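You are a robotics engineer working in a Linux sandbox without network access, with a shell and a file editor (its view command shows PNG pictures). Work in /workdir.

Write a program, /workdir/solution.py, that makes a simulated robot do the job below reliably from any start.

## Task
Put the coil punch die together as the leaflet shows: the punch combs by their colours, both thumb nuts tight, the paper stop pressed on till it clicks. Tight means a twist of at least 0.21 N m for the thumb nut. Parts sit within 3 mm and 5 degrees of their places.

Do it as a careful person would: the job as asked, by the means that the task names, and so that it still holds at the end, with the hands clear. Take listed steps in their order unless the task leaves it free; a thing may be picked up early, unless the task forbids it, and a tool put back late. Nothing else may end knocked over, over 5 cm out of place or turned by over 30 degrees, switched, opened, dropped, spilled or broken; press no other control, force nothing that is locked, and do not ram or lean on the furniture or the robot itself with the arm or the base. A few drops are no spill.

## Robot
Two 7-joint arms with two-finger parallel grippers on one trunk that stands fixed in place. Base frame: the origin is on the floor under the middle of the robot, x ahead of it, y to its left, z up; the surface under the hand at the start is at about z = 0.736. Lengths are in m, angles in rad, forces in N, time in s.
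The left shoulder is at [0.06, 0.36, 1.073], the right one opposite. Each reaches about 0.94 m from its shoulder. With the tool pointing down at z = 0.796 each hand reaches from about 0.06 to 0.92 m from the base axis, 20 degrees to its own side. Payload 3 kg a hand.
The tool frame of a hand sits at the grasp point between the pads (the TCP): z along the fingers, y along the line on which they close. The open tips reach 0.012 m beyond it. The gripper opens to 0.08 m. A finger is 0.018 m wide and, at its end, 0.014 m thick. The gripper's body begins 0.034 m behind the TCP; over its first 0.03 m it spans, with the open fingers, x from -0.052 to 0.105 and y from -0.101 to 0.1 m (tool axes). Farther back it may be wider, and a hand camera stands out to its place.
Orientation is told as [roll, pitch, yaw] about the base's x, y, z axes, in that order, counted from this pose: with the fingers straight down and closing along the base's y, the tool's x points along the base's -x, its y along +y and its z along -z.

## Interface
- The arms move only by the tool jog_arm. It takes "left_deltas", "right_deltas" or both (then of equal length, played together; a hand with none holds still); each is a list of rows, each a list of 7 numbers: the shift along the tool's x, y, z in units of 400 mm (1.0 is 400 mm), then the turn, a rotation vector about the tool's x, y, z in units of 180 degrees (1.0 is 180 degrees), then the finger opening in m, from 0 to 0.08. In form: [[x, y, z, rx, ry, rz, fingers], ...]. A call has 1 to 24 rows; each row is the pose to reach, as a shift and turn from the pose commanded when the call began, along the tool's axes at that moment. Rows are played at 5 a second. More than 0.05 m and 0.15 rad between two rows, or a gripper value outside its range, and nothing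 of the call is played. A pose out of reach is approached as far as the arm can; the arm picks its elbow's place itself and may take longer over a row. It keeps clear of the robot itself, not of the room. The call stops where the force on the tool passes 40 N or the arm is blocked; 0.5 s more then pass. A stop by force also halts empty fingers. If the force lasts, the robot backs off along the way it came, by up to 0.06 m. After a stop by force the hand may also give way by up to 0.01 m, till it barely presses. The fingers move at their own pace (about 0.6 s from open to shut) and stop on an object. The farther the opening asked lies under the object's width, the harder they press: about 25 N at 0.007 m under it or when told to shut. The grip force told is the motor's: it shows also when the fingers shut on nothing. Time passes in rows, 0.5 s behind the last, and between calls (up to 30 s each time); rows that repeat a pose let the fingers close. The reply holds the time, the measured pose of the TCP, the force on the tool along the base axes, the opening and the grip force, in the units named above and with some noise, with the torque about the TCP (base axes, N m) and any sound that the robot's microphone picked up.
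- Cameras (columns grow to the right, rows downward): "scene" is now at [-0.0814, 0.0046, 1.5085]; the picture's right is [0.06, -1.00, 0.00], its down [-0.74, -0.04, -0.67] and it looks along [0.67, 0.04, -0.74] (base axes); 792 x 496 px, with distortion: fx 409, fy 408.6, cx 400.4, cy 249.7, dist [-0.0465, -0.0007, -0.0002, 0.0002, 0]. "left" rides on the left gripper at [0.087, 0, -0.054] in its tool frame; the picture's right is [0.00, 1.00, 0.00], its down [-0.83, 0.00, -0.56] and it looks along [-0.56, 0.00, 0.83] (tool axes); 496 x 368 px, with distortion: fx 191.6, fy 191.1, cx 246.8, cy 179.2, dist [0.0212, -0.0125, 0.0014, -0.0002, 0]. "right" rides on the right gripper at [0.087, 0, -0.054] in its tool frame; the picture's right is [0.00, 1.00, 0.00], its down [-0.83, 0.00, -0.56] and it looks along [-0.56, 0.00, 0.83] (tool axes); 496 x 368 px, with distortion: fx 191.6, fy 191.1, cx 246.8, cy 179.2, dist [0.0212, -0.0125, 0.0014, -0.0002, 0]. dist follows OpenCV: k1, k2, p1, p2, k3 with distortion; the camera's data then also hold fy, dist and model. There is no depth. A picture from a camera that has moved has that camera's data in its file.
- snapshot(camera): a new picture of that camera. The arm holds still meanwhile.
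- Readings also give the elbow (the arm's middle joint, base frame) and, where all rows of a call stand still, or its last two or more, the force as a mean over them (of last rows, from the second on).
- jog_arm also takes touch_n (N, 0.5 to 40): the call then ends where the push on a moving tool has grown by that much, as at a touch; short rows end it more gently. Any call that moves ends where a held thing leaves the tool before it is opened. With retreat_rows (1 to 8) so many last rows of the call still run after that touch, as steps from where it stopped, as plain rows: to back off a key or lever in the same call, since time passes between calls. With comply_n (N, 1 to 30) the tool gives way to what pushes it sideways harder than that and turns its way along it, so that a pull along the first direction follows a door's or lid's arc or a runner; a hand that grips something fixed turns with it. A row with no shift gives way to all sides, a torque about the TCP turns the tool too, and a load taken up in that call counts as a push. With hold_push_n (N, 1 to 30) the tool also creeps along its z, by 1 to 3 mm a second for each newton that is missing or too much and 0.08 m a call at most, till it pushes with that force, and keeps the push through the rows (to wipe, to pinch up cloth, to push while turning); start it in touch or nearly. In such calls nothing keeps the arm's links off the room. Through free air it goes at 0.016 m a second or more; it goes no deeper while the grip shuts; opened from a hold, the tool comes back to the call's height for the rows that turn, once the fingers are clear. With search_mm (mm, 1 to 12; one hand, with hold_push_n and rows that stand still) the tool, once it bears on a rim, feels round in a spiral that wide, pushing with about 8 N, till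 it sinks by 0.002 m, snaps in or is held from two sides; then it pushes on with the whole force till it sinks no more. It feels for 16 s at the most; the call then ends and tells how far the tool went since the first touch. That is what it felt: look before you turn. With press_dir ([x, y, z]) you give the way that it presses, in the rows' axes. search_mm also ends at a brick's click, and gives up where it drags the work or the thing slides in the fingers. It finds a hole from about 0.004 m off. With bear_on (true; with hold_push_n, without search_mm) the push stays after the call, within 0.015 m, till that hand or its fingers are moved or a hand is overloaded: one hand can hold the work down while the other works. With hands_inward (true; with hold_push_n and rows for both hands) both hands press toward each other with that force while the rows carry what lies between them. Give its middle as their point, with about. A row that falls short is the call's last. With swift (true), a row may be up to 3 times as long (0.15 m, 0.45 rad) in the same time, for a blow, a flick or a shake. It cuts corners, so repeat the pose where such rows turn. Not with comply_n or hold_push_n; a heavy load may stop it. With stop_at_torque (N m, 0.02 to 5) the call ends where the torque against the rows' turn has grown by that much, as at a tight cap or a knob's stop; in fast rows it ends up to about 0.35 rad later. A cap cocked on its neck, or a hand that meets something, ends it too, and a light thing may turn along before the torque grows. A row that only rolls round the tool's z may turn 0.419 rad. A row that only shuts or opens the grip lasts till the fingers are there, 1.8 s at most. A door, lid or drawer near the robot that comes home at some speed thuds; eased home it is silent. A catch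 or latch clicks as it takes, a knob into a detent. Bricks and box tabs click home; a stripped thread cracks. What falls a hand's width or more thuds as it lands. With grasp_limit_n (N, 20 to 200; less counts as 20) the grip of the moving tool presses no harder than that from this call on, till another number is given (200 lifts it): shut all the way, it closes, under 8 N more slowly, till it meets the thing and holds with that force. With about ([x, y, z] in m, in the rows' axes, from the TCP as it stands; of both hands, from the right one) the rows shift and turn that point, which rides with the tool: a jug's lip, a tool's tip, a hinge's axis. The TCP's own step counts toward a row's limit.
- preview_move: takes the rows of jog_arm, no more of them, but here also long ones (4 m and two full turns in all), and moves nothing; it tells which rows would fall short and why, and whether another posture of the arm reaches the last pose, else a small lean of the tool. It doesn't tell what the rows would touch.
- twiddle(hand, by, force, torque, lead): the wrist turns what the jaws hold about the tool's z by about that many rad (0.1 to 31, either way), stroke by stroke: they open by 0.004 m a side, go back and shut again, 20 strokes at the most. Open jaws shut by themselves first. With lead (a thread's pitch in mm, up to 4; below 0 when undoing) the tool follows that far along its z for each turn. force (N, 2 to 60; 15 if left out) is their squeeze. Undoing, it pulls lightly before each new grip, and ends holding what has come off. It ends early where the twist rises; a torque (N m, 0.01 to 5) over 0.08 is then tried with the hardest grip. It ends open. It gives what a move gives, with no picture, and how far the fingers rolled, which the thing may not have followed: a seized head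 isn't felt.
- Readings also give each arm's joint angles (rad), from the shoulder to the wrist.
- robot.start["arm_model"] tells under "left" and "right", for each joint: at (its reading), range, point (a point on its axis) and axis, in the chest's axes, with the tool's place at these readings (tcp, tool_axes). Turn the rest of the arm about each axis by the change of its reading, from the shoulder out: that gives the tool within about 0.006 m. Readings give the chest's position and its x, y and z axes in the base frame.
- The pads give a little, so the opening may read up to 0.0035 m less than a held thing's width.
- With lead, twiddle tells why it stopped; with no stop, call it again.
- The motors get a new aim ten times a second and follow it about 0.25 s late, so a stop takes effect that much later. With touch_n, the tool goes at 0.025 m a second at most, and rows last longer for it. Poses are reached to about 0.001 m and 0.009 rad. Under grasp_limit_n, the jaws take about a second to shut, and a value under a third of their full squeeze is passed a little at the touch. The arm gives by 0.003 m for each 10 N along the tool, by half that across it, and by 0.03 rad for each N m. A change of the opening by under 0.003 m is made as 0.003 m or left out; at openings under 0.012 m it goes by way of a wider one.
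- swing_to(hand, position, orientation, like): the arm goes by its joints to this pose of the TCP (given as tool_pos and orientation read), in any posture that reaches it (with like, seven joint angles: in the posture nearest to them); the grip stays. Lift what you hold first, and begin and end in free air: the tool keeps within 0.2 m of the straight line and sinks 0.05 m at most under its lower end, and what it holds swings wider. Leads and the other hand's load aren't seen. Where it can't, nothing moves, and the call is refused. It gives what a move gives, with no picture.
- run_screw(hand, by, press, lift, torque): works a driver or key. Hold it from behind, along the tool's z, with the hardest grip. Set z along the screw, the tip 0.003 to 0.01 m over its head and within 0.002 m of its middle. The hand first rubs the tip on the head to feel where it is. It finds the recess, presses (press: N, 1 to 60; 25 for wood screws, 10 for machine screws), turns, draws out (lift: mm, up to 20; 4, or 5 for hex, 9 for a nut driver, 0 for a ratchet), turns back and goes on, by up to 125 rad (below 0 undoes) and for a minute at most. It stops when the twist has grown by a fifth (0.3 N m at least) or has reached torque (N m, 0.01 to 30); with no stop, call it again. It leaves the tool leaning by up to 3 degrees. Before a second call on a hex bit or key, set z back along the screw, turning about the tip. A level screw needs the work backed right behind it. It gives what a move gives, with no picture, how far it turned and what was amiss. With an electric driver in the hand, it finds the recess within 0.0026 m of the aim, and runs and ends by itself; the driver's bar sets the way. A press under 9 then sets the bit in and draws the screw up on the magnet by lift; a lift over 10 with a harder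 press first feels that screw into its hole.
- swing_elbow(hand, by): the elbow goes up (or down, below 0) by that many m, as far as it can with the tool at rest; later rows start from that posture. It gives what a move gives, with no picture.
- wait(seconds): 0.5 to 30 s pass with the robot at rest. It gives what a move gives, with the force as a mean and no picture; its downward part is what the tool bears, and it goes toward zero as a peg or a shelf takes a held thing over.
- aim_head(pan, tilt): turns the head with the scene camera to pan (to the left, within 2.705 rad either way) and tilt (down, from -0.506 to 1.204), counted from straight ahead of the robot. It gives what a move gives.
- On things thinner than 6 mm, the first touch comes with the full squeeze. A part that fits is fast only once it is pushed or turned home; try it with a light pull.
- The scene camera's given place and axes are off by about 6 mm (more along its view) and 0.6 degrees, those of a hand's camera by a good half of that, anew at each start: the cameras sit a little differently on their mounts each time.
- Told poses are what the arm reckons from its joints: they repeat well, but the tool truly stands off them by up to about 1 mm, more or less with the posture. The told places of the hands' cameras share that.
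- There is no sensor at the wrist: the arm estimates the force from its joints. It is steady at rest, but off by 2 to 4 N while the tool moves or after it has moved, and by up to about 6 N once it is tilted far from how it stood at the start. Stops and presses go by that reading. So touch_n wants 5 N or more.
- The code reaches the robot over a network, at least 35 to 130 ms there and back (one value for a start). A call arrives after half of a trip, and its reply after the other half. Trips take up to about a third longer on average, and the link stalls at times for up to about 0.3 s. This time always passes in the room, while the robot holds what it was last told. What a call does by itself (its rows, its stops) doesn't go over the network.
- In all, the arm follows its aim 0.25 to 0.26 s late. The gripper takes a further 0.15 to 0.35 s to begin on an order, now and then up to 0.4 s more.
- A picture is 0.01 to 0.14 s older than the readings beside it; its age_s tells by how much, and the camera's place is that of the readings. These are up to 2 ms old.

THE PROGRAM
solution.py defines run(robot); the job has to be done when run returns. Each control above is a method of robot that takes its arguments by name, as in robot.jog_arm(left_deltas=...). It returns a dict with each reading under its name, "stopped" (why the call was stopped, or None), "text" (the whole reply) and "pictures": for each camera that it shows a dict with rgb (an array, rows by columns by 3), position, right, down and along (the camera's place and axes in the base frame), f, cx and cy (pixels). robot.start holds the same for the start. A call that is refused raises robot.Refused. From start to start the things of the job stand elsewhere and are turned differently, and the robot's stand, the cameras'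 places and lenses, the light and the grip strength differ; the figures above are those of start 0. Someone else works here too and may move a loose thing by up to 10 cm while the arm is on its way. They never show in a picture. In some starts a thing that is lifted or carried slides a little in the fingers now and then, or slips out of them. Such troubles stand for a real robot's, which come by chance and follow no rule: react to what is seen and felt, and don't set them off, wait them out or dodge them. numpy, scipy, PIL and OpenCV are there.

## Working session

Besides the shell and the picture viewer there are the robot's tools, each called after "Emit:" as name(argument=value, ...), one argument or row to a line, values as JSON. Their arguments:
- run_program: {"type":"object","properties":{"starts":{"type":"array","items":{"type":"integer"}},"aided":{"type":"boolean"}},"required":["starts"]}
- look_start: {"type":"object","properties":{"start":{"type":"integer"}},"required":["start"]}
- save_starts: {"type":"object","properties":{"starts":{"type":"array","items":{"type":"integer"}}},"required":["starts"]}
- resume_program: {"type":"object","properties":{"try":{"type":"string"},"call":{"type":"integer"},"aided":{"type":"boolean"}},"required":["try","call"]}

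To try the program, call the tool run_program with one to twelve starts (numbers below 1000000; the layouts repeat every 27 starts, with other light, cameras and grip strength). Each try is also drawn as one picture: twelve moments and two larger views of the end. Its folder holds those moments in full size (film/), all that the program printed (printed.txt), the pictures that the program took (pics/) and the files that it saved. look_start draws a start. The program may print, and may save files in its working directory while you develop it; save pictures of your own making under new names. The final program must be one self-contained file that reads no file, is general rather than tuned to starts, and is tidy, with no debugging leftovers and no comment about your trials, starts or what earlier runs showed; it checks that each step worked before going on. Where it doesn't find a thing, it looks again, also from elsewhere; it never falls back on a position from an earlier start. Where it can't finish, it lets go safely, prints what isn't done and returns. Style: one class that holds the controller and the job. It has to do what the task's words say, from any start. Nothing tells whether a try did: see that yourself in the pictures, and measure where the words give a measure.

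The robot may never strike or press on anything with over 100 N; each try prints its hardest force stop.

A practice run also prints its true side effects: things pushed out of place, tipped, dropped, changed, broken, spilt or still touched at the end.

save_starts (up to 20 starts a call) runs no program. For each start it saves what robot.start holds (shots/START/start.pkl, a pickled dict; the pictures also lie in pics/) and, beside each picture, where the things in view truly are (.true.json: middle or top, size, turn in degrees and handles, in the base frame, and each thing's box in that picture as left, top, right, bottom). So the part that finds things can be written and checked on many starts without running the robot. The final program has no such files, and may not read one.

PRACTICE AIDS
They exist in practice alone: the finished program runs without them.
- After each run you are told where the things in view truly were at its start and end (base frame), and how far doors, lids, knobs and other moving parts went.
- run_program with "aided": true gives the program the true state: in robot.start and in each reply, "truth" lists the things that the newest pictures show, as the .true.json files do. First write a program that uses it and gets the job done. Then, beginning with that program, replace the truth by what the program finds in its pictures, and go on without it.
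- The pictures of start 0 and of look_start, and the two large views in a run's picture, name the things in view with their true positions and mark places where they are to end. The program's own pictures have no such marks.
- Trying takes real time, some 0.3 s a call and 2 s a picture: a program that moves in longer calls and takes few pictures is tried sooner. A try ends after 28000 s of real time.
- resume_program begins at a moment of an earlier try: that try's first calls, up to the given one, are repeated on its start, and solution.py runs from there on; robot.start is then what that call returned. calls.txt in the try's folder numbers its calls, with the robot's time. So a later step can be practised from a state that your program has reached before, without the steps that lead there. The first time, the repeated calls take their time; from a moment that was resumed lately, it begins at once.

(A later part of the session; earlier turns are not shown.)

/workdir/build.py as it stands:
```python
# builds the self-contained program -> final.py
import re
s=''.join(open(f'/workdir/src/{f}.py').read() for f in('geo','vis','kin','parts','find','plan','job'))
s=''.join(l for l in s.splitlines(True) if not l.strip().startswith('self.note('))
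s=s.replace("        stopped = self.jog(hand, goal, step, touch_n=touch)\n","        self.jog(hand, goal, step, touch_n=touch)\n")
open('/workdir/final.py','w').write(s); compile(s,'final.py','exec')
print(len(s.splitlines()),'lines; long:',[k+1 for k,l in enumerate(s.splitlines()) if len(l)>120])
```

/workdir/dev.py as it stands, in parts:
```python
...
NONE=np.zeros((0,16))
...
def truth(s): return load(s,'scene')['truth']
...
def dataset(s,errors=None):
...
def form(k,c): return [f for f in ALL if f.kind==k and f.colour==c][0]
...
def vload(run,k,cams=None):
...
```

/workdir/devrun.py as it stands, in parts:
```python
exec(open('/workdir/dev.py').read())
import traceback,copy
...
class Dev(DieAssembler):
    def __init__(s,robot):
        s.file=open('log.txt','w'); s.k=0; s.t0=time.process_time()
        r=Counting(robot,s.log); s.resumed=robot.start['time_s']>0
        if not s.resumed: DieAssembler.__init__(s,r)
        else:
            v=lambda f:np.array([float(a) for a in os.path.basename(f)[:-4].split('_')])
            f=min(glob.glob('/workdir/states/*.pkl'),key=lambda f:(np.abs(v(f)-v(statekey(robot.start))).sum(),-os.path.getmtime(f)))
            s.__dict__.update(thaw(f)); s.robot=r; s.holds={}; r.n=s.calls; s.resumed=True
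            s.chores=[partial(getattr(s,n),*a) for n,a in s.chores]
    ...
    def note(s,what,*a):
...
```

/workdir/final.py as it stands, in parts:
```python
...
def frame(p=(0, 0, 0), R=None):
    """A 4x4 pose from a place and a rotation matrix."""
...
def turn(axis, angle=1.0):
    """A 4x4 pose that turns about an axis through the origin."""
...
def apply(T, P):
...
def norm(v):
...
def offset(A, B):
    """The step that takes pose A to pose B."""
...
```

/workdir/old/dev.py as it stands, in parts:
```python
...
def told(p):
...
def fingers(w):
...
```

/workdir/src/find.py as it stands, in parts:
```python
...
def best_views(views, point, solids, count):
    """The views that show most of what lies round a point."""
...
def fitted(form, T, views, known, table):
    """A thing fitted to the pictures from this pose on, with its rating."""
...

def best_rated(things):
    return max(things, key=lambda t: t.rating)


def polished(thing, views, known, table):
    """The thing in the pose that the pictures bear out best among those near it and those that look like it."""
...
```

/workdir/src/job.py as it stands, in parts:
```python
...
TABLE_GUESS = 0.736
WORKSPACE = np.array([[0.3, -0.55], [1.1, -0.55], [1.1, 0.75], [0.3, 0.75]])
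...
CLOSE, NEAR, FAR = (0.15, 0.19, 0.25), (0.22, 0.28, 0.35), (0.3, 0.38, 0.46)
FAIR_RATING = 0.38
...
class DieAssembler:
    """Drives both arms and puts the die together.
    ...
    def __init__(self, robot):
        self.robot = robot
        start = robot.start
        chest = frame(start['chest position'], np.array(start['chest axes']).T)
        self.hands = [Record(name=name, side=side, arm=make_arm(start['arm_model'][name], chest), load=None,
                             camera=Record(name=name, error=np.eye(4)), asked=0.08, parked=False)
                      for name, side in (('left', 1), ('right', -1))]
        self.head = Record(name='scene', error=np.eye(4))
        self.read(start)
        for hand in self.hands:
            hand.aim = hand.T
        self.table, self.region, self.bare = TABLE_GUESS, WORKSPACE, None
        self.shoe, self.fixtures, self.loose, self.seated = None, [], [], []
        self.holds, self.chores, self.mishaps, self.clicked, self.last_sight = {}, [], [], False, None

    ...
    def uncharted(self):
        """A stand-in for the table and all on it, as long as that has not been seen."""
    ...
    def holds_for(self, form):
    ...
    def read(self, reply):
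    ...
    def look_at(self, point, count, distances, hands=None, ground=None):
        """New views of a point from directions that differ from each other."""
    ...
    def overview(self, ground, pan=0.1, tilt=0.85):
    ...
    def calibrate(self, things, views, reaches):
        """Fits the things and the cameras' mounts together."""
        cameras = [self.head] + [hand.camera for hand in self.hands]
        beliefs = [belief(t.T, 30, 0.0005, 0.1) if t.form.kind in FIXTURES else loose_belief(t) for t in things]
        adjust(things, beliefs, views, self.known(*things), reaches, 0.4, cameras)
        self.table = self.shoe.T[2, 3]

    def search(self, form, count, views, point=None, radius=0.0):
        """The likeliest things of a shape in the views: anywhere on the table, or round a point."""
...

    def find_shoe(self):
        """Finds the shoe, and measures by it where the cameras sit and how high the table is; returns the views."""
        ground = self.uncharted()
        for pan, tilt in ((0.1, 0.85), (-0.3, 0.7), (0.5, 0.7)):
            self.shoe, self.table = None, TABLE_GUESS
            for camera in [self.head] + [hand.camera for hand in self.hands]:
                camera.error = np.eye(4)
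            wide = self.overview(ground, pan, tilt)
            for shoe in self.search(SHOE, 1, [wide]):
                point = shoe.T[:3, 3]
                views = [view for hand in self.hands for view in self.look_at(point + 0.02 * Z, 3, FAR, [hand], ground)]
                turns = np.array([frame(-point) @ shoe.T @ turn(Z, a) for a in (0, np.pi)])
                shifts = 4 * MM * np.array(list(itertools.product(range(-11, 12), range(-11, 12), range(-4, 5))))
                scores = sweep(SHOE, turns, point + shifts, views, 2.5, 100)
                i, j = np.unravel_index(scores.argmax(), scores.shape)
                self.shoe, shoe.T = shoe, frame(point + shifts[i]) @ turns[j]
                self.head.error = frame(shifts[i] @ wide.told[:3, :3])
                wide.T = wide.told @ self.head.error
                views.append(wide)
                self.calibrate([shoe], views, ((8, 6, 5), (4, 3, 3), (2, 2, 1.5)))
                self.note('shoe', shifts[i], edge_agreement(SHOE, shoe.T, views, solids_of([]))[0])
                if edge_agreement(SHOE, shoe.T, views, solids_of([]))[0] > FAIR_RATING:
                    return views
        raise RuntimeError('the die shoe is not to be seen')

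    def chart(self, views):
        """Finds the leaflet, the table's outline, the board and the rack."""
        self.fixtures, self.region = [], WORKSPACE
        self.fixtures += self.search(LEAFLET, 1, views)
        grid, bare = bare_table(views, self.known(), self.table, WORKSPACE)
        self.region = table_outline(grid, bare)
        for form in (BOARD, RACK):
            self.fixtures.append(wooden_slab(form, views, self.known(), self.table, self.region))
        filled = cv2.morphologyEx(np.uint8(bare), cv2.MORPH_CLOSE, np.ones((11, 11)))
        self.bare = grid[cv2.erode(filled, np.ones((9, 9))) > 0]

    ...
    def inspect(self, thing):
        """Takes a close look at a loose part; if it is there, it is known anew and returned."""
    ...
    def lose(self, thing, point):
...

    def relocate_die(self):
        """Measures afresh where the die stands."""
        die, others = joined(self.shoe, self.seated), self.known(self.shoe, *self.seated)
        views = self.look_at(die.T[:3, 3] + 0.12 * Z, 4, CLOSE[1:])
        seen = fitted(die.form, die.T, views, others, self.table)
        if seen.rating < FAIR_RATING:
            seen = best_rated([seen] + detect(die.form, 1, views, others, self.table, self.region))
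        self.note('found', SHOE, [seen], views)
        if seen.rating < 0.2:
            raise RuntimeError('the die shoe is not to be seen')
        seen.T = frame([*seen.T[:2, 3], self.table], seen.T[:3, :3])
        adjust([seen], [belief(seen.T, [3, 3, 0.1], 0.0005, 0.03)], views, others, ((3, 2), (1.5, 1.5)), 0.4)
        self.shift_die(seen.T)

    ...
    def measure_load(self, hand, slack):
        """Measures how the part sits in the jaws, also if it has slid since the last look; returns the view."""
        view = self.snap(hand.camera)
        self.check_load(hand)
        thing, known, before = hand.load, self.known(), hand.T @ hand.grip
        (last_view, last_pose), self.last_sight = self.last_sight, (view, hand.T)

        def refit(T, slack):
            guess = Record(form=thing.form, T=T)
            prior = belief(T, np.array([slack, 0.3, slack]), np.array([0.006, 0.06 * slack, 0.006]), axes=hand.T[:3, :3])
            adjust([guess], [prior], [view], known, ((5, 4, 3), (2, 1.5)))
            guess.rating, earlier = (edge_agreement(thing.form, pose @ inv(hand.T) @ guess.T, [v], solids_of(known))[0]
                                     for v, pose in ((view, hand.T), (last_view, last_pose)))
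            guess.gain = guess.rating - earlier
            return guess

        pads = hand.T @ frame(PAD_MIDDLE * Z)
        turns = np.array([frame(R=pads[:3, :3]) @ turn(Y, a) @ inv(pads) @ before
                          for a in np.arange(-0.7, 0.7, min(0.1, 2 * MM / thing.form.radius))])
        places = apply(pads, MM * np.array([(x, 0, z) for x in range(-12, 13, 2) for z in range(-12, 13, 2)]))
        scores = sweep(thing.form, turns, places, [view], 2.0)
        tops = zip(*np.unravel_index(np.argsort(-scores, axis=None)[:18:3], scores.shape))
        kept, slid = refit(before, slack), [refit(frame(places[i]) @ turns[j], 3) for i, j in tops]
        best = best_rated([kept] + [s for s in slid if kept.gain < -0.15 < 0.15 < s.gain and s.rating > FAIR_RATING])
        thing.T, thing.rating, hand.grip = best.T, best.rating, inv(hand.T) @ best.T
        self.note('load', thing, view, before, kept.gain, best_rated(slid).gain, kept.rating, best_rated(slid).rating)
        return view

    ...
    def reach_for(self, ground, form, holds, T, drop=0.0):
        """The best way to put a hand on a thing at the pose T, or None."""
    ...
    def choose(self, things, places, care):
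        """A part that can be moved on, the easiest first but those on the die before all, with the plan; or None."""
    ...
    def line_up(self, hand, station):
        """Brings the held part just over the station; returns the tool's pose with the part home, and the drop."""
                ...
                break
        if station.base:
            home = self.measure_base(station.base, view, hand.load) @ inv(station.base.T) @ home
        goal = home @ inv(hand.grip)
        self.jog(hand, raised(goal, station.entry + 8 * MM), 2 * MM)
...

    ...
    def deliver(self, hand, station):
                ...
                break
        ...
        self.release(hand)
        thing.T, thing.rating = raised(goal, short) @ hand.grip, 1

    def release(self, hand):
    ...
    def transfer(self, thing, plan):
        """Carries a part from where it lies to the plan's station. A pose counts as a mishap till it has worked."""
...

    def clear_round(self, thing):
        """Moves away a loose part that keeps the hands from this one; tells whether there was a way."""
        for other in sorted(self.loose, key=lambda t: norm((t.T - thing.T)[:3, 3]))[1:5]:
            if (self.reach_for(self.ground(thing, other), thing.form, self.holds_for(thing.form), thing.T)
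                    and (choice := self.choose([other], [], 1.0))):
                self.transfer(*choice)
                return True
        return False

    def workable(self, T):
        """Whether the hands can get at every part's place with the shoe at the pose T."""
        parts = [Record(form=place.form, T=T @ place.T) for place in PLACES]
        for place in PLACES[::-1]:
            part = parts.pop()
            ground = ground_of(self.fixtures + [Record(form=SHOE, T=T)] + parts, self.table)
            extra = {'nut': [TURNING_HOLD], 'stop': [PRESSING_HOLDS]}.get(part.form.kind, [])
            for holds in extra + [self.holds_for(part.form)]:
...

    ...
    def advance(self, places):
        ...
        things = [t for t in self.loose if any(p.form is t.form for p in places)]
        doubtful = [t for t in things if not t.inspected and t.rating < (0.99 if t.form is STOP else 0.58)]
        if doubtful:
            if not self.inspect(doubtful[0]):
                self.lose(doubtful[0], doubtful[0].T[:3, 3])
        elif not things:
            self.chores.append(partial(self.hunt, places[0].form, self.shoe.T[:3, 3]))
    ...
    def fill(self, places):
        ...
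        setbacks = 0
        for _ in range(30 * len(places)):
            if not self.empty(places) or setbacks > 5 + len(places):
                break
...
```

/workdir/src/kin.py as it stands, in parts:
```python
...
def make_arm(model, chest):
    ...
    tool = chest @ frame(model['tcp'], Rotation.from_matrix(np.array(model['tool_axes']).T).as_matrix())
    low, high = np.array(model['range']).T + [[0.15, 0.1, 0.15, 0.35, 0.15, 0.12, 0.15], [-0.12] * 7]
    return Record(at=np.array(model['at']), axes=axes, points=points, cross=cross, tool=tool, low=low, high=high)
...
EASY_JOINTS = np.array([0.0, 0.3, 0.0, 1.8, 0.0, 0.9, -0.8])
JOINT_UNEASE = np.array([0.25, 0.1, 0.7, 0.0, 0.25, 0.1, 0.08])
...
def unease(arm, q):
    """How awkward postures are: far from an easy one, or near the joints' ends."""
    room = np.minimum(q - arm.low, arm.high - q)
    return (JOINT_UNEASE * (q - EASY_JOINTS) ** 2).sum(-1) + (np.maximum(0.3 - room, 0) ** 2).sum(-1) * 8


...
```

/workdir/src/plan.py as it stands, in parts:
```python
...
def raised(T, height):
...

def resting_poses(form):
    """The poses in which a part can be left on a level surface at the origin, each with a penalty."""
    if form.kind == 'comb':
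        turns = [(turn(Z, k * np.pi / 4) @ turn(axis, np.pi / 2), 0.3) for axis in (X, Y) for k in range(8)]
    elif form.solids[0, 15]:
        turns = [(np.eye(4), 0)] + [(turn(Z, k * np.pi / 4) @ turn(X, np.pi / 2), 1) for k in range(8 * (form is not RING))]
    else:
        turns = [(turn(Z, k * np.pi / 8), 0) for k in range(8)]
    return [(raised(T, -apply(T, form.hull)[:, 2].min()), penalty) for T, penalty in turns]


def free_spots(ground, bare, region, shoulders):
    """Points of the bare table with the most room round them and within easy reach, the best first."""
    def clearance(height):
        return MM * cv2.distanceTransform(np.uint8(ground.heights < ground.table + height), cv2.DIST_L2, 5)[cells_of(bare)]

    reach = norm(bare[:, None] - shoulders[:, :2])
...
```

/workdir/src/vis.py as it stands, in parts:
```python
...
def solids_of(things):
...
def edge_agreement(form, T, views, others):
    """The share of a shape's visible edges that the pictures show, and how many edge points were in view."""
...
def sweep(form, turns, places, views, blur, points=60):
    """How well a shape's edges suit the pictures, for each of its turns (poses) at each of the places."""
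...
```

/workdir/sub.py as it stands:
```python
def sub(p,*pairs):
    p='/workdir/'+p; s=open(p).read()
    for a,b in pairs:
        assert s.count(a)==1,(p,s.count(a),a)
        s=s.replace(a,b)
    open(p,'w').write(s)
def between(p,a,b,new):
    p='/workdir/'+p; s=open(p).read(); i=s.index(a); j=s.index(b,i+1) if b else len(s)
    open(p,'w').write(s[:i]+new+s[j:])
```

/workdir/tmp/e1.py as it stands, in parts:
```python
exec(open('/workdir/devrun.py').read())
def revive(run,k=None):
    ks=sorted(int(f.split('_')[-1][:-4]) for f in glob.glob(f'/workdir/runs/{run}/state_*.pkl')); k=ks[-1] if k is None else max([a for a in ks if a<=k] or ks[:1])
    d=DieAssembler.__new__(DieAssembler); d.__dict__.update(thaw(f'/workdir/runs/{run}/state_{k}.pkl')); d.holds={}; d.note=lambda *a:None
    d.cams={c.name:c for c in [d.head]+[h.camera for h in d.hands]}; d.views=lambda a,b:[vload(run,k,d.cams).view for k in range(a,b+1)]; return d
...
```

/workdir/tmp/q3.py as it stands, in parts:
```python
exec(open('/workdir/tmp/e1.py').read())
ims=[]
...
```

```bash
cd /workdir && export OMP_NUM_THREADS=1 && cat > tmp/ed.py <<'E'
import sys; sys.path.insert(0,'/workdir')
from sub import *
between('src/job.py','    def find_shoe(self','    def chart(self','''    def find_shoe(self):
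        """Finds the shoe, and measures by it where the cameras sit and how high the table is; returns the views."""
        ground = self.uncharted()
        shifts = 4 * MM * np.array(list(itertools.product(range(-13, 14), range(-11, 12), range(-5, 6))))
        for pan, tilt in ((0.1, 0.85), (-0.3, 0.7), (0.5, 0.7)):
            self.shoe, self.table = None, TABLE_GUESS
            for camera in self.cameras:
                camera.error = np.eye(4)
            wide = self.overview(ground, pan, tilt)
            for shoe in self.search(SHOE, 1, [wide]):
                point, heading = shoe.T[:3, 3], frame(R=shoe.T[:3, :3])
                views = [v for hand in self.hands for v in self.look_at(point + 0.02 * Z, 3, FAR, [hand], ground)]
                shift = shifts[sweep(SHOE, heading[None], point + shifts, views, 2.5, 100).argmax()]
                self.head.error = frame(shift @ wide.told[:3, :3])
                self.shoe, shoe.T, wide.T = shoe, frame(shift) @ shoe.T, wide.told @ self.head.error
                views.append(wide)
                self.calibrate([shoe], views, ((8, 6, 5), (4, 3, 3)))
                self.shoe = polished(fitted(SHOE, shoe.T, views, [], self.table), views, [], self.table)
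                self.calibrate([self.shoe], views, ((5, 4, 3), (2, 2, 1.5)))
                self.note('shoe', shift, self.shoe.rating, edge_agreement(SHOE, self.shoe.T, views, solids_of([]))[0])
                if edge_agreement(SHOE, self.shoe.T, views, solids_of([]))[0] > FAIR_RATING:
                    return views
        raise RuntimeError('the die shoe is not to be seen')

''')
sub('src/job.py',("""        self.read(start)
""","""        self.cameras = [self.head] + [hand.camera for hand in self.hands]
        self.read(start)
"""),("""        cameras = [self.head] + [hand.camera for hand in self.hands]
        beliefs""","""        beliefs"""),("reaches, 0.4, cameras)","reaches, 0.4, self.cameras)"),
("if kept.gain < -0.15 < 0.15 < s.gain and s.rating > FAIR_RATING])","if kept.gain < -0.15 < 0.15 < s.gain\n                                    and s.rating > max(kept.rating + 0.2, FAIR_RATING)])"),
("        thing.T, thing.rating = raised(goal, short) @ hand.grip, 1\n","        if station.base:\n            thing.T, thing.rating = raised(goal, short) @ hand.grip, 1\n"),
("""        doubtful = [t for t in things if not t.inspected and t.rating < (0.99 if t.form is STOP else 0.58)]
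        if doubtful:
            if not self.inspect(doubtful[0]):
                self.lose(doubtful[0], doubtful[0].T[:3, 3])
""","""        if doubtful := [t for t in things if in_doubt(t)]:
            self.review(doubtful[0])
"""),
('''    def relocate_die(self''','''    def review(self, thing):
        if not self.inspect(thing):
            self.lose(thing, thing.T[:3, 3])

    def relocate_die(self'''))
between('src/job.py','    def clear_round(self','    def workable','''    def clear_round(self, thing):
        """Works at moving away a loose part that keeps the hands from this one; tells whether there is a way."""
        def is_free(*without):
            return self.reach_for(self.ground(thing, *without), thing.form, self.holds_for(thing.form), thing.T)

        neighbours = [] if is_free() else sorted(self.loose, key=lambda t: norm((t.T - thing.T)[:3, 3]))[1:5]
        for other in filter(is_free, neighbours):
            if in_doubt(other):
                self.review(other)
                return True
            if choice := self.choose([other], [], 1.0):
                self.transfer(*choice)
                return True
        return False

''')
sub('src/find.py',('''def best_rated(things):''','''def in_doubt(thing):
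    """Whether a part wants a closer look before it is handled. The paper stop's ends are told apart only from near."""
    return not thing.inspected and thing.rating < (0.99 if thing.form is STOP else 0.58)


def best_rated(things):'''))
between('src/plan.py','def resting_poses(','def free_spots','''def resting_poses(form):
    """The poses in which a part can be let go on a level surface at the origin, each with a penalty.

    Short of lying on its side, a part falls the rest of the way; that helps to turn one over that stands on its head.
    """
    if form.radius > 0.05:
        turns = [(turn(Z, k * np.pi / 8), 0) for k in range(8)]
    else:
        tilts = {'comb': [(X, 90, 0.3), (Y, 90, 0.3), (X, 110, 2.5)], 'nut': [(X, 90, 1), (X, 102, 2.5)], 'ring': []}
        turns = [(np.eye(4), 0)] * (form.kind != 'comb')
        turns += [(turn(Z, k * np.pi / 4) @ turn(axis, np.radians(tilt)), penalty)
                  for axis, tilt, penalty in tilts.get(form.kind, [(X, 90, 1)]) for k in range(8)]
    return [(raised(T, -apply(T, form.hull)[:, 2].min()), penalty) for T, penalty in turns]


''')
sub('tmp/e1.py',("d.holds={};","d.holds={}; d.cameras=[d.head]+[h.camera for h in d.hands];"))
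sub('devrun.py',("s.robot=r; s.holds={};","s.robot=r; s.holds={}; s.cameras=[s.head]+[h.camera for h in s.hands];"))
E
python tmp/ed.py; cat > tmp/q1.py <<'E'
exec(open('/workdir/tmp/e1.py').read())
out=[]
def test(wide,views,tr):
    d=DieAssembler.__new__(DieAssembler); C={n:Record(name=n,error=np.eye(4)) for n in('scene','left','right')}
    for v in views+[wide]: v.T=v.told; v.camera=C[v.camera.name]
    N=[]; d.__dict__.update(cameras=list(C.values()),head=C['scene'],hands=[0],fixtures=[],seated=[],loose=[],region=WORKSPACE,table=TABLE_GUESS,overview=lambda *a:wide,look_at=lambda *a:views,note=lambda *a:N.append(a))
    d.find_shoe(); e=offset(frame(np.array(tr['centre'])-.0565*Z)@turn(Z,np.radians(tr['yaw'])),d.shoe.T)
    return '%.2f %dmm%+d'%(N[-1][-1],norm(e[:3])*1000,np.degrees(e[5]))
for f in sorted(glob.glob('/workdir/runs/02[024]*/v001.pkl')):
    r=f.split('/')[-2]; D=[vload(r,k) for k in range(1,8)]
    out.append('%s: %s'%(r[9:],test(D[0].view,[x.view for x in D[1:]],[t for t in D[0].truth if t['name']=='die shoe'][0])))
for s in range(27):
    V=dataset(s)[0]; w=V.pop('scene'); tr=[t for t in truth(s) if t['name']=='die shoe'][0]
    out.append('%s: %s'%(s,test(w,best_views(list(V.values()),np.array(tr['centre']),NONE,6),tr)))
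print(*out,sep=' | ')
E
cat > tmp/q4.py <<'E'
exec(open('/workdir/tmp/e1.py').read())
d=revive('024_start29',975); allseated=list(d.seated); d.mishaps=[]
for f in (NUT,COMBS['blue'],STOP,SLEEVE,RING,PAN,TOP_BAR):
    k=[i for i,p in enumerate(PLACES) if p.form is f][-1]; d.seated=[Record(form=p.form,T=d.shoe.T@p.T,place=p) for p in PLACES[:k]]
    for name,R in (('up',np.eye(4)),('X90',turn(X,np.pi/2)),('Y90',turn(Y,np.pi/2)),('down',turn(X,np.pi))):
        if name=='Y90' and f.kind!='comb': continue
        T=turn(Z,.9)@R; T=frame([.54,.05,d.table-apply(T,f.hull)[:,2].min()])@T; t=Record(form=f,T=T,rating=1,inspected=True); d.loose=[t]; t0=time.time()
        c=d.choose([t],[PLACES[k]],1.)
        print(f.kind,name,c and '%.1f/%.1f %s w%.0f z%.2f'%(c[1].cost,c[1].total,'seat' if c[1].station.place else 'via',c[1].width*1000,c[1].station.T[2,2]),'%.0fs'%(time.time()-t0),flush=True)
E
python tmp/q1.py > tmp/o0 2>&1 & python tmp/q4.py; wait; cat tmp/o0
```

```text
nut up 0.7/0.7 seat w28 z1.00 3s
nut X90 1.2/1.2 seat w28 z1.00 2s
nut down 1.7/6.7 via w28 z-0.21 10s
comb up 0.6/0.6 seat w16 z1.00 2s
comb X90 3.6/3.6 seat w24 z1.00 3s
comb Y90 2.9/2.9 seat w16 z1.00 1s
comb down 1.4/8.9 via w24 z-0.34 11s
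stop up 0.9/0.9 seat w20 z1.00 3s
stop X90 1.5/1.5 seat w20 z1.00 1s
stop down 1.2/4.8 via w20 z0.00 7s
sleeve up 0.6/0.6 seat w22 z1.00 3s
sleeve X90 1.2/1.2 seat w22 z1.00 2s
sleeve down 0.6/0.6 seat w22 z1.00 3s
ring up 1.3/1.3 seat w25 z1.00 2s
ring X90 1.3/1.3 seat w25 z1.00 2s
ring down 1.3/1.3 seat w25 z1.00 2s
pan up 1.8/1.8 seat w26 z1.00 1s
pan X90 None 0s
pan down None 0s
plate up 0.8/0.8 seat w36 z1.00 1s
plate X90 None 0s
plate down None 0s
0: 0.55 1mm+0 | 20: 0.53 1mm+0 | 25: 0.58 1mm+0 | 3: 0.67 0mm+0 | 28: 0.62 1mm+0 | 31: 0.69 2mm+0 | 32: 0.62 1mm+0 | 35: 0.59 1mm+0 | 36: 0.55 0mm+0 | 37: 0.64 0mm+0 | 29: 0.65 0mm+0 | 33: 0.65 1mm+0 | 38: 0.60 1mm+0 | 44: 0.58 1mm+0 | 55: 0.55 2mm+0 | 63: 0.64 0mm+0 | 0: 0.58 0mm+0 | 1: 0.60 0mm+0 | 2: 0.64 0mm+0 | 3: 0.60 1mm+0 | 4: 0.69 0mm+0 | 5: 0.68 1mm+0 | 6: 0.67 3mm+0 | 7: 0.57 0mm+0 | 8: 0.65 1mm+0 | 9: 0.56 0mm+0 | 10: 0.56 2mm+0 | 11: 0.64 2mm+0 | 12: 0.55 1mm+0 | 13: 0.66 4mm+0 | 14: 0.66 1mm+0 | 15: 0.58 0mm+0 | 16: 0.62 1mm+0 | 17: 0.47 2mm+0 | 18: 0.60 2mm+0 | 19: 0.62 0mm+0 | 20: 0.55 1mm+0 | 21: 0.58 3mm+0 | 22: 0.67 0mm+0 | 23: 0.60 0mm+0 | 24: 0.66 1mm+0 | 25: 0.59 3mm+0 | 26: 0.62 0mm+0
```

```bash
cd /workdir && sort -k3 -n tmp/mem.log | tail -2; ./lg 024_start38 | awk '$1>=445 && $1<=480' | cut -c1-150; ./lg 024_start55 | awk '$1>=715' | cut -c1-150; (while true; do echo $(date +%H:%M) $(free -m | sed -n 2p); sleep 20; done > tmp/mem.log 2>&1 &) 
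```

```text
10:29:18 520 14 243
10:29:28 415 14 114
 449 737 114 seat v81 [-1.2 -0.5 0.8] [-0.7 -0. 0.2] r0.75
 450 739 115 PLAN comb yellow left > seat c0.8/0.8 w16 lean -5>0 drop 0
 458 749 115 pick v82 [-0.2 -0.3 0.] [0.3 0.1 0.6] 0.66 85.00
 461 754 115 down [-2.3 -2.3 8.1] F-1 w40.0 
 462 755 115 down [-2.3 -2.2 8.3] F-1 w40.0 
 462 755 115 SETBACK the fingers met something
 476 774 116 found comb yellow v83-85 [0.688 -0.165 0.048] 0.64
 476 774 116 found comb yellow v83-85 [0.688 -0.165 0.048] 0.64
 477 776 117 PLAN comb yellow right > seat c0.7/0.7 w16 lean 5>-0 drop 0
 715 1400 127 PLAN stop white right > spot [0.54 0.01] z0 c0.7/4.5 w20 lean -0>0 drop 0
 718 1407 127 pick v115 [0.3 0.1 -0.3] [-0.6 2. 0.1] 0.60 82.25
 721 1412 127 down [0.2 -0.2 0.2] F0 w24.1 
 727 1417 128 load v117 [0.1 0.1 -0.9] [-0. 1.7 0.] r0.73 0.09 0.08 0.73 0.74
 733 1424 128 load v118 [0.6 0. -0.2] [-0. 0.9 0.] r0.76 0.12 0.17 0.76 0.78
 735 1427 128 down [-0.3 -0.3 8.3] F-1 w20.2 STOP
 738 1431 129 PLAN stop white left > seat c1.9/1.9 w20 lean 40>-50 drop 0
 747 1446 129 pick v119 [-0.2 -1.3 0.1] [1.1 0.7 0.7] 0.19 66.50
 747 1446 129 SETBACK the part is not where it was
 760 1464 130 found stop white v120-122 [0.55 0.006 0.011] 0.64
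 760 1464 130 found stop white v120-122 [0.55 0.006 0.011] 0.64
 761 1466 131 PLAN stop white left > seat c2.5/2.5 w20 lean 40>-50 drop 0
 765 1471 131 pick v123 [-0.1 0.1 -0.1] [0.8 0. 0.1] 0.79 56.75
 768 1476 131 down [0.1 -0.4 0.1] F-1 w44.5 
 774 1482 131 load v125 [-0.5 0. 0.1] [0. -0.2 -0.] r0.42 0.08 0.03 0.42 0.55
 781 1493 132 load v126 [-0.1 -0.1 0.3] [0. 1.3 -0.] r0.30 -0.11 0.14 0.30 0.49
 781 1493 132 die v126 [0. -0. 0.2] [0. 0. -0.] r0.40 672.75
 783 1497 132 down [0.1 -0.2 0.8] F4 w20.2 
 784 1499 132 down [0.1 -0.2 1.5] F5 w20.2 
 793 1514 132 pick v127 [0.4 0. -0.2] [0.2 0.3 -0.] 0.67 34.25
 797 1526 132 down [-0.5 -0.2 4.4] F1 w0.0 STOP
 798 1528 132 down [-0.3 -0.8 1.3] F12 w0.0 
 801 1531 132 seat v128 [0.1 0.3 0.3] [-0.3 -0. -0.] r0.57
 805 1540 132 END []
```

```bash
cd /workdir && export OMP_NUM_THREADS=1; sed -n 452,464p runs/024_start38/calls.txt | cut -c1-260; python - <<'E'
exec(open('/workdir/tmp/e1.py').read())
D=vload('024_start38',82)
for h in D.hands: print(h.name,h.q,h.T[:3,3],h.aim[:3,3],h.T[:3,0],norm(h.T[:3,3]-.207*h.T[:3,2]-h.arm.points[1])); print(h.arm.low,h.arm.high)
E
```

```text
452 741.2 s swing_to
453 743.7 s swing_to
454 745.0 s swing_to
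455 746.8 s swing_to
456 748.3 s jog_arm
457 749.4 s wait
458 749.5 s snapshot
459 751.3 s jog_arm
460 752.1 s jog_arm
461 754.5 s jog_arm
462 755.4 s jog_arm
463 756.5 s wait
464 758.3 s jog_arm
left [ 0.688  1.356  0.075  0.525 -0.154  1.201  0.127] [ 0.688 -0.165  0.821] [ 0.688 -0.165  0.821] [-0.808  0.585 -0.07 ] 0.8064798032331649
[-2.712 -1.628 -2.712  0.455 -2.712 -0.456 -3.498] [2.742 1.608 2.742 2.917 2.742 3.004 1.957]
right [-0.565 -0.578 -0.152  2.655 -0.093  1.061 -0.045] [ 0.331 -0.6    1.06 ] [ 0.33 -0.6   1.06] [-0.825  0.565  0.   ] 0.410098056248548
[-2.712 -1.628 -2.712  0.455 -2.712 -0.456 -3.498] [2.742 1.608 2.742 2.917 2.742 3.004 1.957]
```

```bash
cd /workdir && export OMP_NUM_THREADS=1 && cat > tmp/ed.py <<'E'
import sys; sys.path.insert(0,'/workdir')
from sub import *
sub('src/kin.py',("0.15, 0.35, 0.15","0.15, 0.38, 0.15"),
('''    """How awkward postures are: far from an easy one, or near the joints' ends."""
    room = np.minimum(q - arm.low, arm.high - q)
    return (JOINT_UNEASE * (q - EASY_JOINTS) ** 2).sum(-1) + (np.maximum(0.3 - room, 0) ** 2).sum(-1) * 8
''','''    """How awkward postures are: far from an easy one, or near the joints' ends, above all with the arm stretched."""
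    tight = np.maximum(0.3 - np.minimum(q - arm.low, arm.high - q), 0)
    return (q - EASY_JOINTS) ** 2 @ JOINT_UNEASE + tight ** 2 @ [8, 8, 8, 35, 8, 8, 8]
'''))
sub('src/job.py',("setbacks > 5 + len(places)","setbacks > 8 + 2 * len(places)"),("range(30 * len(places))","range(30 + 20 * len(places))"))
E
python tmp/ed.py; python build.py
```

```text
2188 lines; long: [450, 467, 639, 708, 779, 926, 1127, 1130, 1703, 1803]
```

Emit:
run_program(
  starts=[60,59,62,39,40,41,42,43],
  aided=true,
)

```text
start 60: the program ran to its end; ended at 1619 s after 974 calls; force stops 0; side effects: none; picture: runs/025_start60/film.png
truly, at the start (base frame, m): die shoe middle [0.779, -0.048, 0.805], turned -9.0 degrees; chip pan middle [0.588, 0.077, 0.758], turned 104.0 degrees; die plate middle [0.706, 0.26, 0.776], turned -95.0 degrees; guide plate middle [0.817, 0.254, 0.777], turned -96.0 degrees; top bar middle [0.933, 0.314, 0.76], turned -88.0 degrees; punch comb middle [0.868, -0.183, 0.769], turned 135.0 degrees; punch comb middle [0.833, -0.322, 0.767], turned 177.0 degrees; punch comb middle [0.833, -0.388, 0.767], turned -67.0 degrees; punch comb middle [0.875, -0.373, 0.77], turned 51.0 degrees; punch comb middle [0.758, -0.288, 0.767], turned 73.0 degrees; spacer ring middle [0.736, -0.213, 0.772], turned -95.0 degrees; pillar sleeve middle [0.659, -0.455, 0.76], turned -6.0 degrees; spacer ring middle [0.7, -0.319, 0.762], turned -78.0 degrees; pillar sleeve middle [0.635, -0.206, 0.769], turned 27.0 degrees; thumb nut middle [0.682, -0.252, 0.768], turned -96.0 degrees; thumb nut middle [0.754, -0.396, 0.768], turned -137.0 degrees
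truly, at the end (base frame, m): die shoe middle [0.72, -0.042, 0.805], turned 0.0 degrees; die plate middle [0.72, -0.03, 0.79], turned -179.0 degrees; guide plate middle [0.72, -0.03, 0.807], turned -179.0 degrees; top bar middle [0.72, -0.03, 0.84], turned -179.0 degrees; pillar sleeve middle [0.636, -0.03, 0.823], turned 75.0 degrees; thumb nut middle [0.71, -0.163, 0.759], turned 169.0 degrees; thumb nut middle [0.805, -0.029, 0.862], turned -106.0 degrees; paper stop middle [0.755, -0.343, 0.779], turned -72.0 degrees
Not done: thumb nut, thumb nut, paper stop

start 59: the program ran to its end; ended at 1892 s after 1017 calls; force stops 0; side effects: none; picture: runs/025_start59/film.png
truly, at the start (base frame, m): die shoe middle [0.725, 0.005, 0.797], turned 95.0 degrees; chip pan middle [0.595, 0.017, 0.749], turned 99.0 degrees; die plate middle [0.61, 0.298, 0.767], turned -90.0 degrees; guide plate middle [0.52, 0.23, 0.746], turned -97.0 degrees; top bar middle [0.828, 0.356, 0.754], turned -116.0 degrees; punch comb middle [0.817, -0.191, 0.761], turned -178.0 degrees; punch comb middle [0.825, -0.286, 0.762], turned 83.0 degrees; punch comb middle [0.788, -0.411, 0.753], turned -95.0 degrees; punch comb middle [0.763, -0.316, 0.777], turned -90.0 degrees; punch comb middle [0.733, -0.23, 0.758], turned -12.0 degrees; spacer ring middle [0.617, -0.202, 0.753], turned -113.0 degrees; pillar sleeve middle [0.482, -0.111, 0.751], turned -25.0 degrees; spacer ring middle [0.683, -0.172, 0.763], turned -88.0 degrees; pillar sleeve middle [0.498, -0.272, 0.751], turned -107.0 degrees; thumb nut middle [0.669, -0.288, 0.759], turned 134.0 degrees; thumb nut middle [0.605, -0.32, 0.759], turned -154.0 degrees
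truly, at the end (base frame, m): die shoe middle [0.725, 0.005, 0.797], turned 95.0 degrees; chip pan middle [0.713, 0.004, 0.765], turned 95.0 degrees; die plate middle [0.713, 0.004, 0.781], turned -85.0 degrees; guide plate middle [0.714, 0.004, 0.798], turned -85.0 degrees; top bar middle [0.713, 0.004, 0.831], turned -85.0 degrees; pillar sleeve middle [0.705, 0.089, 0.815], turned -8.0 degrees; thumb nut middle [0.705, 0.089, 0.846], turned 85.0 degrees; thumb nut middle [0.721, -0.081, 0.846], turned -157.0 degrees; paper stop middle [0.763, -0.064, 0.776], turned 139.0 degrees; binding disc middle [0.641, 0.593, 0.766], turned -90.0 degrees; binding disc middle [0.641, 0.639, 0.766], turned -90.0 degrees; binding disc middle [0.641, 0.685, 0.766], turned -90.0 degrees
The die is put together.

start 62: the program ran to its end; ended at 1799 s after 967 calls; force stops 0; side effects: none; picture: runs/025_start62/film.png
truly, at the start (base frame, m): die shoe middle [0.71, 0.085, 0.791], turned 129.0 degrees; chip pan middle [0.519, 0.066, 0.743], turned 79.0 degrees; die plate middle [0.611, 0.338, 0.761], turned -95.0 degrees; guide plate middle [0.691, 0.332, 0.762], turned -95.0 degrees; top bar middle [0.842, 0.348, 0.748], turned 27.0 degrees; punch comb middle [0.681, -0.095, 0.755], turned -168.0 degrees; punch comb middle [0.721, -0.237, 0.771], turned -95.0 degrees; punch comb middle [0.68, -0.288, 0.752], turned -105.0 degrees; punch comb middle [0.76, -0.295, 0.752], turned -38.0 degrees; punch comb middle [0.771, -0.226, 0.745], turned 63.0 degrees; spacer ring middle [0.69, -0.139, 0.747], turned -90.0 degrees; pillar sleeve middle [0.464, -0.139, 0.745], turned -123.0 degrees; spacer ring middle [0.643, -0.175, 0.747], turned -96.0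 degrees; pillar sleeve middle [0.844, -0.262, 0.745], turned 94.0 degrees; thumb nut middle [0.586, -0.179, 0.753], turned 144.0 degrees; thumb nut middle [0.61, -0.279, 0.753], turned -86.0 degrees
truly, at the end (base frame, m): die shoe middle [0.71, 0.085, 0.791], turned 129.0 degrees; chip pan middle [0.7, 0.076, 0.759], turned 129.0 degrees; die plate middle [0.7, 0.077, 0.775], turned -51.0 degrees; guide plate middle [0.7, 0.078, 0.792], turned -51.0 degrees; top bar middle [0.7, 0.078, 0.825], turned -51.0 degrees; thumb nut middle [0.647, 0.143, 0.84], turned 141.0 degrees; thumb nut middle [0.754, 0.011, 0.84], turned -95.0 degrees; paper stop middle [0.779, 0.048, 0.77], turned 45.0 degrees
The die is put together.

start 39: the program ran to its end; ended at 1592 s after 752 calls; force stops 0; side effects: none; picture: runs/025_start39/film.png
truly, at the start (base frame, m): die shoe middle [0.631, 0.236, 0.804], turned -159.0 degrees; chip pan middle [0.448, 0.131, 0.756], turned -106.0 degrees; die plate middle [0.516, 0.481, 0.774], turned -84.0 degrees; guide plate middle [0.607, 0.492, 0.775], turned -83.0 degrees; top bar middle [0.731, 0.573, 0.76], turned 84.0 degrees; punch comb middle [0.781, 0.072, 0.755], turned 104.0 degrees; punch comb middle [0.588, -0.038, 0.765], turned -174.0 degrees; punch comb middle [0.698, -0.209, 0.758], turned -25.0 degrees; punch comb middle [0.804, -0.112, 0.769], turned 88.0 degrees; punch comb middle [0.75, -0.019, 0.778], turned -84.0 degrees; spacer ring middle [0.674, 0.021, 0.76], turned -52.0 degrees; pillar sleeve middle [0.501, -0.132, 0.758], turned 106.0 degrees; spacer ring middle [0.626, 0.016, 0.765], turned -78.0 degrees; pillar sleeve middle [0.577, 0.119, 0.758], turned 95.0 degrees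; thumb nut middle [0.605, -0.104, 0.766], turned 67.0 degrees; thumb nut middle [0.698, -0.15, 0.766], turned -86.0 degrees
truly, at the end (base frame, m): die shoe middle [0.631, 0.236, 0.804], turned -159.0 degrees; die plate middle [0.635, 0.224, 0.788], turned 21.0 degrees; guide plate middle [0.635, 0.224, 0.805], turned 21.0 degrees; top bar middle [0.636, 0.225, 0.838], turned -159.0 degrees; pillar sleeve middle [0.555, 0.194, 0.822], turned 129.0 degrees; thumb nut middle [0.714, 0.255, 0.853], turned 83.0 degrees; thumb nut middle [0.556, 0.194, 0.853], turned -61.0 degrees; paper stop middle [0.687, 0.291, 0.783], turned 83.0 degrees; binding disc middle [0.513, 0.778, 0.774], turned -84.0 degrees; binding disc middle [0.507, 0.824, 0.774], turned -84.0 degrees; binding disc middle [0.502, 0.87, 0.774], turned -84.0 degrees
The die is put together.

start 40: the program ran to its end; ended at 1719 s after 924 calls; force stops 0; side effects: none; picture: runs/025_start40/film.png
truly, at the start (base frame, m): die shoe middle [0.654, 0.089, 0.795], turned 18.0 degrees; chip pan middle [0.472, 0.144, 0.748], turned -130.0 degrees; die plate middle [0.589, 0.33, 0.766], turned -96.0 degrees; guide plate middle [0.668, 0.321, 0.767], turned -96.0 degrees; top bar middle [0.748, 0.313, 0.767], turned -96.0 degrees; punch comb middle [0.64, -0.099, 0.759], turned -88.0 degrees; punch comb middle [0.641, -0.262, 0.757], turned -118.0 degrees; punch comb middle [0.697, -0.4, 0.761], turned 23.0 degrees; punch comb middle [0.736, -0.323, 0.76], turned -90.0 degrees; punch comb middle [0.659, -0.169, 0.757], turned -179.0 degrees; spacer ring middle [0.559, -0.165, 0.752], turned -111.0 degrees; pillar sleeve middle [0.494, -0.379, 0.749], turned 173.0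 degrees; spacer ring middle [0.563, -0.215, 0.752], turned -105.0 degrees; pillar sleeve middle [0.648, -0.333, 0.759], turned -77.0 degrees; thumb nut middle [0.518, -0.288, 0.758], turned -99.0 degrees; thumb nut middle [0.577, -0.269, 0.758], turned -51.0 degrees
truly, at the end (base frame, m): die shoe middle [0.654, 0.089, 0.795], turned 18.0 degrees; chip pan middle [0.651, 0.1, 0.764], turned 18.0 degrees; die plate middle [0.65, 0.1, 0.78], turned 18.0 degrees; guide plate middle [0.65, 0.1, 0.796], turned 18.0 degrees; top bar middle [0.65, 0.1, 0.829], turned 18.0 degrees; pillar sleeve middle [0.569, 0.073, 0.813], turned -12.0 degrees; pillar sleeve middle [0.731, 0.127, 0.813], turned -37.0 degrees; thumb nut middle [0.569, 0.073, 0.844], turned -85.0 degrees; thumb nut middle [0.731, 0.127, 0.844], turned -53.0 degrees; paper stop middle [0.595, 0.037, 0.775], turned -123.0 degrees; binding disc middle [0.651, 0.621, 0.765], turned -96.0 degrees
The die is put together.

start 41: the program ran to its end; ended at 1754 s after 891 calls; force stops 0; side effects: none; picture: runs/025_start41/film.png
truly, at the start (base frame, m): die shoe middle [0.64, 0.142, 0.804], turned -102.0 degrees; chip pan middle [0.495, 0.189, 0.756], turned -84.0 degrees; die plate middle [0.604, 0.396, 0.774], turned -96.0 degrees; guide plate middle [0.664, 0.392, 0.775], turned -93.0 degrees; top bar middle [0.763, 0.379, 0.775], turned -96.0 degrees; punch comb middle [0.691, -0.051, 0.765], turned -36.0 degrees; punch comb middle [0.778, -0.208, 0.769], turned 6.0 degrees; punch comb middle [0.578, -0.351, 0.755], turned 147.0 degrees; punch comb middle [0.798, -0.25, 0.769], turned -106.0 degrees; punch comb middle [0.762, -0.093, 0.76], turned -3.0 degrees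; spacer ring middle [0.681, -0.123, 0.76], turned -118.0 degrees; pillar sleeve middle [0.416, -0.081, 0.758], turned 38.0 degrees; spacer ring middle [0.664, -0.195, 0.76], turned -99.0 degrees; pillar sleeve middle [0.733, 0.019, 0.758], turned 26.0 degrees; thumb nut middle [0.578, -0.115, 0.766], turned -177.0 degrees; thumb nut middle [0.548, -0.307, 0.761], turned -74.0 degrees
truly, at the end (base frame, m): die shoe middle [0.64, 0.142, 0.804], turned -102.0 degrees; chip pan middle [0.652, 0.14, 0.772], turned -102.0 degrees; die plate middle [0.652, 0.139, 0.788], turned -102.0 degrees; guide plate middle [0.652, 0.14, 0.805], turned -102.0 degrees; top bar middle [0.652, 0.139, 0.838], turned -102.0 degrees; punch comb middle [0.642, 0.091, 0.811], turned 78.0 degrees; punch comb middle [0.657, 0.164, 0.81], turned 78.0 degrees; punch comb middle [0.652, 0.14, 0.809], turned 78.0 degrees; punch comb middle [0.647, 0.115, 0.81], turned -102.0 degrees; punch comb middle [0.662, 0.188, 0.811], turned -102.0 degrees; pillar sleeve middle [0.67, 0.222, 0.822], turned 81.0 degrees; pillar sleeve middle [0.634, 0.056, 0.822], turned 30.0 degrees; thumb nut middle [0.669, 0.222, 0.853], turned -152.0 degrees; thumb nut middle [0.634, 0.056, 0.853], turned -81.0 degrees; paper stop middle [0.624, 0.219, 0.784], turned 15.0 degrees
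The die is put together.

start 42: the program ran to its end; ended at 1757 s after 936 calls; force stops 0; side effects: none; picture: runs/025_start42/film.png
truly, at the start (base frame, m): die shoe middle [0.678, 0.155, 0.787], turned 6.0 degrees; chip pan middle [0.525, 0.312, 0.74], turned 131.0 degrees; die plate middle [0.564, 0.502, 0.758], turned -86.0 degrees; guide plate middle [0.8, 0.349, 0.737], turned 94.0 degrees; top bar middle [0.679, 0.333, 0.742], turned 72.0 degrees; punch comb middle [0.783, 0.076, 0.749], turned -83.0 degrees; punch comb middle [0.755, -0.052, 0.767], turned -86.0 degrees; punch comb middle [0.818, -0.188, 0.753], turned 46.0 degrees; punch comb middle [0.818, -0.119, 0.752], turned 173.0 degrees; punch comb middle [0.832, -0.027, 0.751], turned -31.0 degrees; spacer ring middle [0.716, 0.012, 0.744], turned -81.0 degrees; pillar sleeve middle [0.496, 0.088, 0.741], turned -18.0 degrees; spacer ring middle [0.628, -0.002, 0.744], turned -96.0 degrees; pillar sleeve middle [0.571, 0.005, 0.751], turned -150.0 degrees; thumb nut middle [0.719, -0.114, 0.75], turned -40.0 degrees; thumb nut middle [0.735, -0.205, 0.74], turned -47.0 degrees
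truly, at the end (base frame, m): die shoe middle [0.678, 0.155, 0.787], turned 6.0 degrees; die plate middle [0.677, 0.167, 0.772], turned 6.0 degrees; guide plate middle [0.677, 0.167, 0.788], turned -174.0 degrees; top bar middle [0.676, 0.167, 0.821], turned -174.0 degrees; pillar sleeve middle [0.592, 0.158, 0.805], turned 33.0 degrees; spacer ring middle [0.592, 0.158, 0.78], turned -66.0 degrees; thumb nut middle [0.761, 0.176, 0.836], turned -106.0 degrees; thumb nut middle [0.592, 0.158, 0.836], turned -66.0 degrees; paper stop middle [0.609, 0.116, 0.767], turned -84.0 degrees; binding disc middle [0.574, 0.799, 0.757], turned -86.0 degrees
The die is put together.

start 43: the program ran to its end; ended at 1618 s after 853 calls; force stops 0; side effects: none; picture: runs/025_start43/film.png
truly, at the start (base frame, m): die shoe middle [0.633, 0.188, 0.791], turned -59.0 degrees; chip pan middle [0.454, 0.202, 0.743], turned 58.0 degrees; die plate middle [0.527, 0.456, 0.761], turned -94.0 degrees; guide plate middle [0.607, 0.45, 0.762], turned -94.0 degrees; top bar middle [0.772, 0.492, 0.747], turned -146.0 degrees; punch comb middle [0.712, 0.028, 0.755], turned -51.0 degrees; punch comb middle [0.614, -0.063, 0.752], turned 2.0 degrees; punch comb middle [0.627, -0.262, 0.757], turned -64.0 degrees; punch comb middle [0.712, -0.164, 0.756], turned -55.0 degrees; punch comb middle [0.681, -0.095, 0.752], turned -164.0 degrees; spacer ring middle [0.57, -0.017, 0.757], turned -94.0 degrees; pillar sleeve middle [0.486, 0.077, 0.745], turned -25.0 degrees; spacer ring middle [0.47, -0.078, 0.752], turned -102.0 degrees; pillar sleeve middle [0.382, -0.047, 0.745], turned -18.0 degrees; thumb nut middle [0.475, -0.161, 0.753], turned -87.0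 degrees; thumb nut middle [0.616, -0.145, 0.753], turned 3.0 degrees
truly, at the end (base frame, m): die shoe middle [0.633, 0.188, 0.791], turned -59.0 degrees; chip pan middle [0.643, 0.195, 0.759], turned -59.0 degrees; die plate middle [0.643, 0.195, 0.775], turned -59.0 degrees; guide plate middle [0.643, 0.195, 0.792], turned -59.0 degrees; top bar middle [0.643, 0.195, 0.825], turned 121.0 degrees; spacer ring middle [0.599, 0.267, 0.783], turned -106.0 degrees; pillar sleeve middle [0.599, 0.267, 0.809], turned -10.0 degrees; thumb nut middle [0.599, 0.267, 0.84], turned -63.0 degrees; thumb nut middle [0.686, 0.121, 0.84], turned 52.0 degrees; paper stop middle [0.569, 0.235, 0.77], turned -179.0 degrees; binding disc middle [0.577, 0.749, 0.76], turned -94.0 degrees; binding disc middle [0.58, 0.795, 0.76], turned -94.0 degrees
The die is put together.
```

```bash
cd /workdir; sort -k4 -n tmp/mem.log | tail -1; ./sm 025 22 | cut -c1-110
```

```text
11:25 Mem: 3984 3483 268 13 468 501
== 025_start39 plans 17
 752 1592 141 END []
== 025_start40 plans 19
 705 1237 142 SETBACK the part is not where it was
 717 1252 144 HUNT nut [0.577 -0.268 0.757]
 924 1719 158 END []
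== 025_start41 plans 19
 891 1754 186 END []
== 025_start42 plans 20
 226 372 85 SETBACK the die is not where it was
 335 533 93 SETBACK the fingers met something
 568 883 119 SETBACK the die is not where it was
 936 1757 150 END []
== 025_start43 plans 18
 791 1531 161 SETBACK the part is not where it was
 853 1618 165 END []
== 025_start59 plans 21
 529 840 117 SETBACK the part has slipped out of the jaws
 530 841 117 HUNT comb [0.6 -0.13 0.812]
1017 1892 176 END []
== 025_start60 plans 20
 90 159 98 DRAG [-0.103 -0.038 0.] [0.68 -0.059 0.749]
 121 241 129 DRAG [-0.075 -0.027 0.] [0.693 -0.054 0.748]
 151 320 154 DRAG [-0.06 0. 0.] [0.694 -0.04 0.749]
 510 878 197 SETBACK the die is not where it was
 725 1186 237 SLIDE plate 0 [-0.004 0.13 0.] 12.545672836178648
 751 1243 258 SLIDE plate 0 [-0.001 0.015 0.] 9.910058429476873
 772 1292 280 SLIDE plate 0 [0.007 0.013 0.] 10.105906703677107
 794 1349 301 SLIDE plate 0 [-0.114 0.062 0.] 9.221837351761728
 824 1418 302 SETBACK the fingers met something
 846 1444 303 SETBACK the fingers met something
 905 1526 309 SETBACK the part has slipped out of the jaws
 906 1527 309 HUNT nut [0.653 -0.076 0.876]
 959 1599 315 SETBACK the nut is out of reach
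 960 1600 315 SETBACK the nut is out of reach
 961 1602 315 SETBACK the nut is out of reach
 962 1603 315 SETBACK the nut is out of reach
 963 1604 315 SETBACK the nut is out of reach
 964 1605 315 SETBACK the nut is out of reach
 965 1606 315 SETBACK the nut is out of reach
 966 1607 315 SETBACK the nut is out of reach
 967 1608 315 SETBACK the nut is out of reach
 968 1610 316 SETBACK the nut is out of reach
== 025_start62 plans 21
 828 1582 148 SETBACK the part cannot be put there as it is held
 864 1636 155 SETBACK the die is not where it was
 967 1799 169 END []
```

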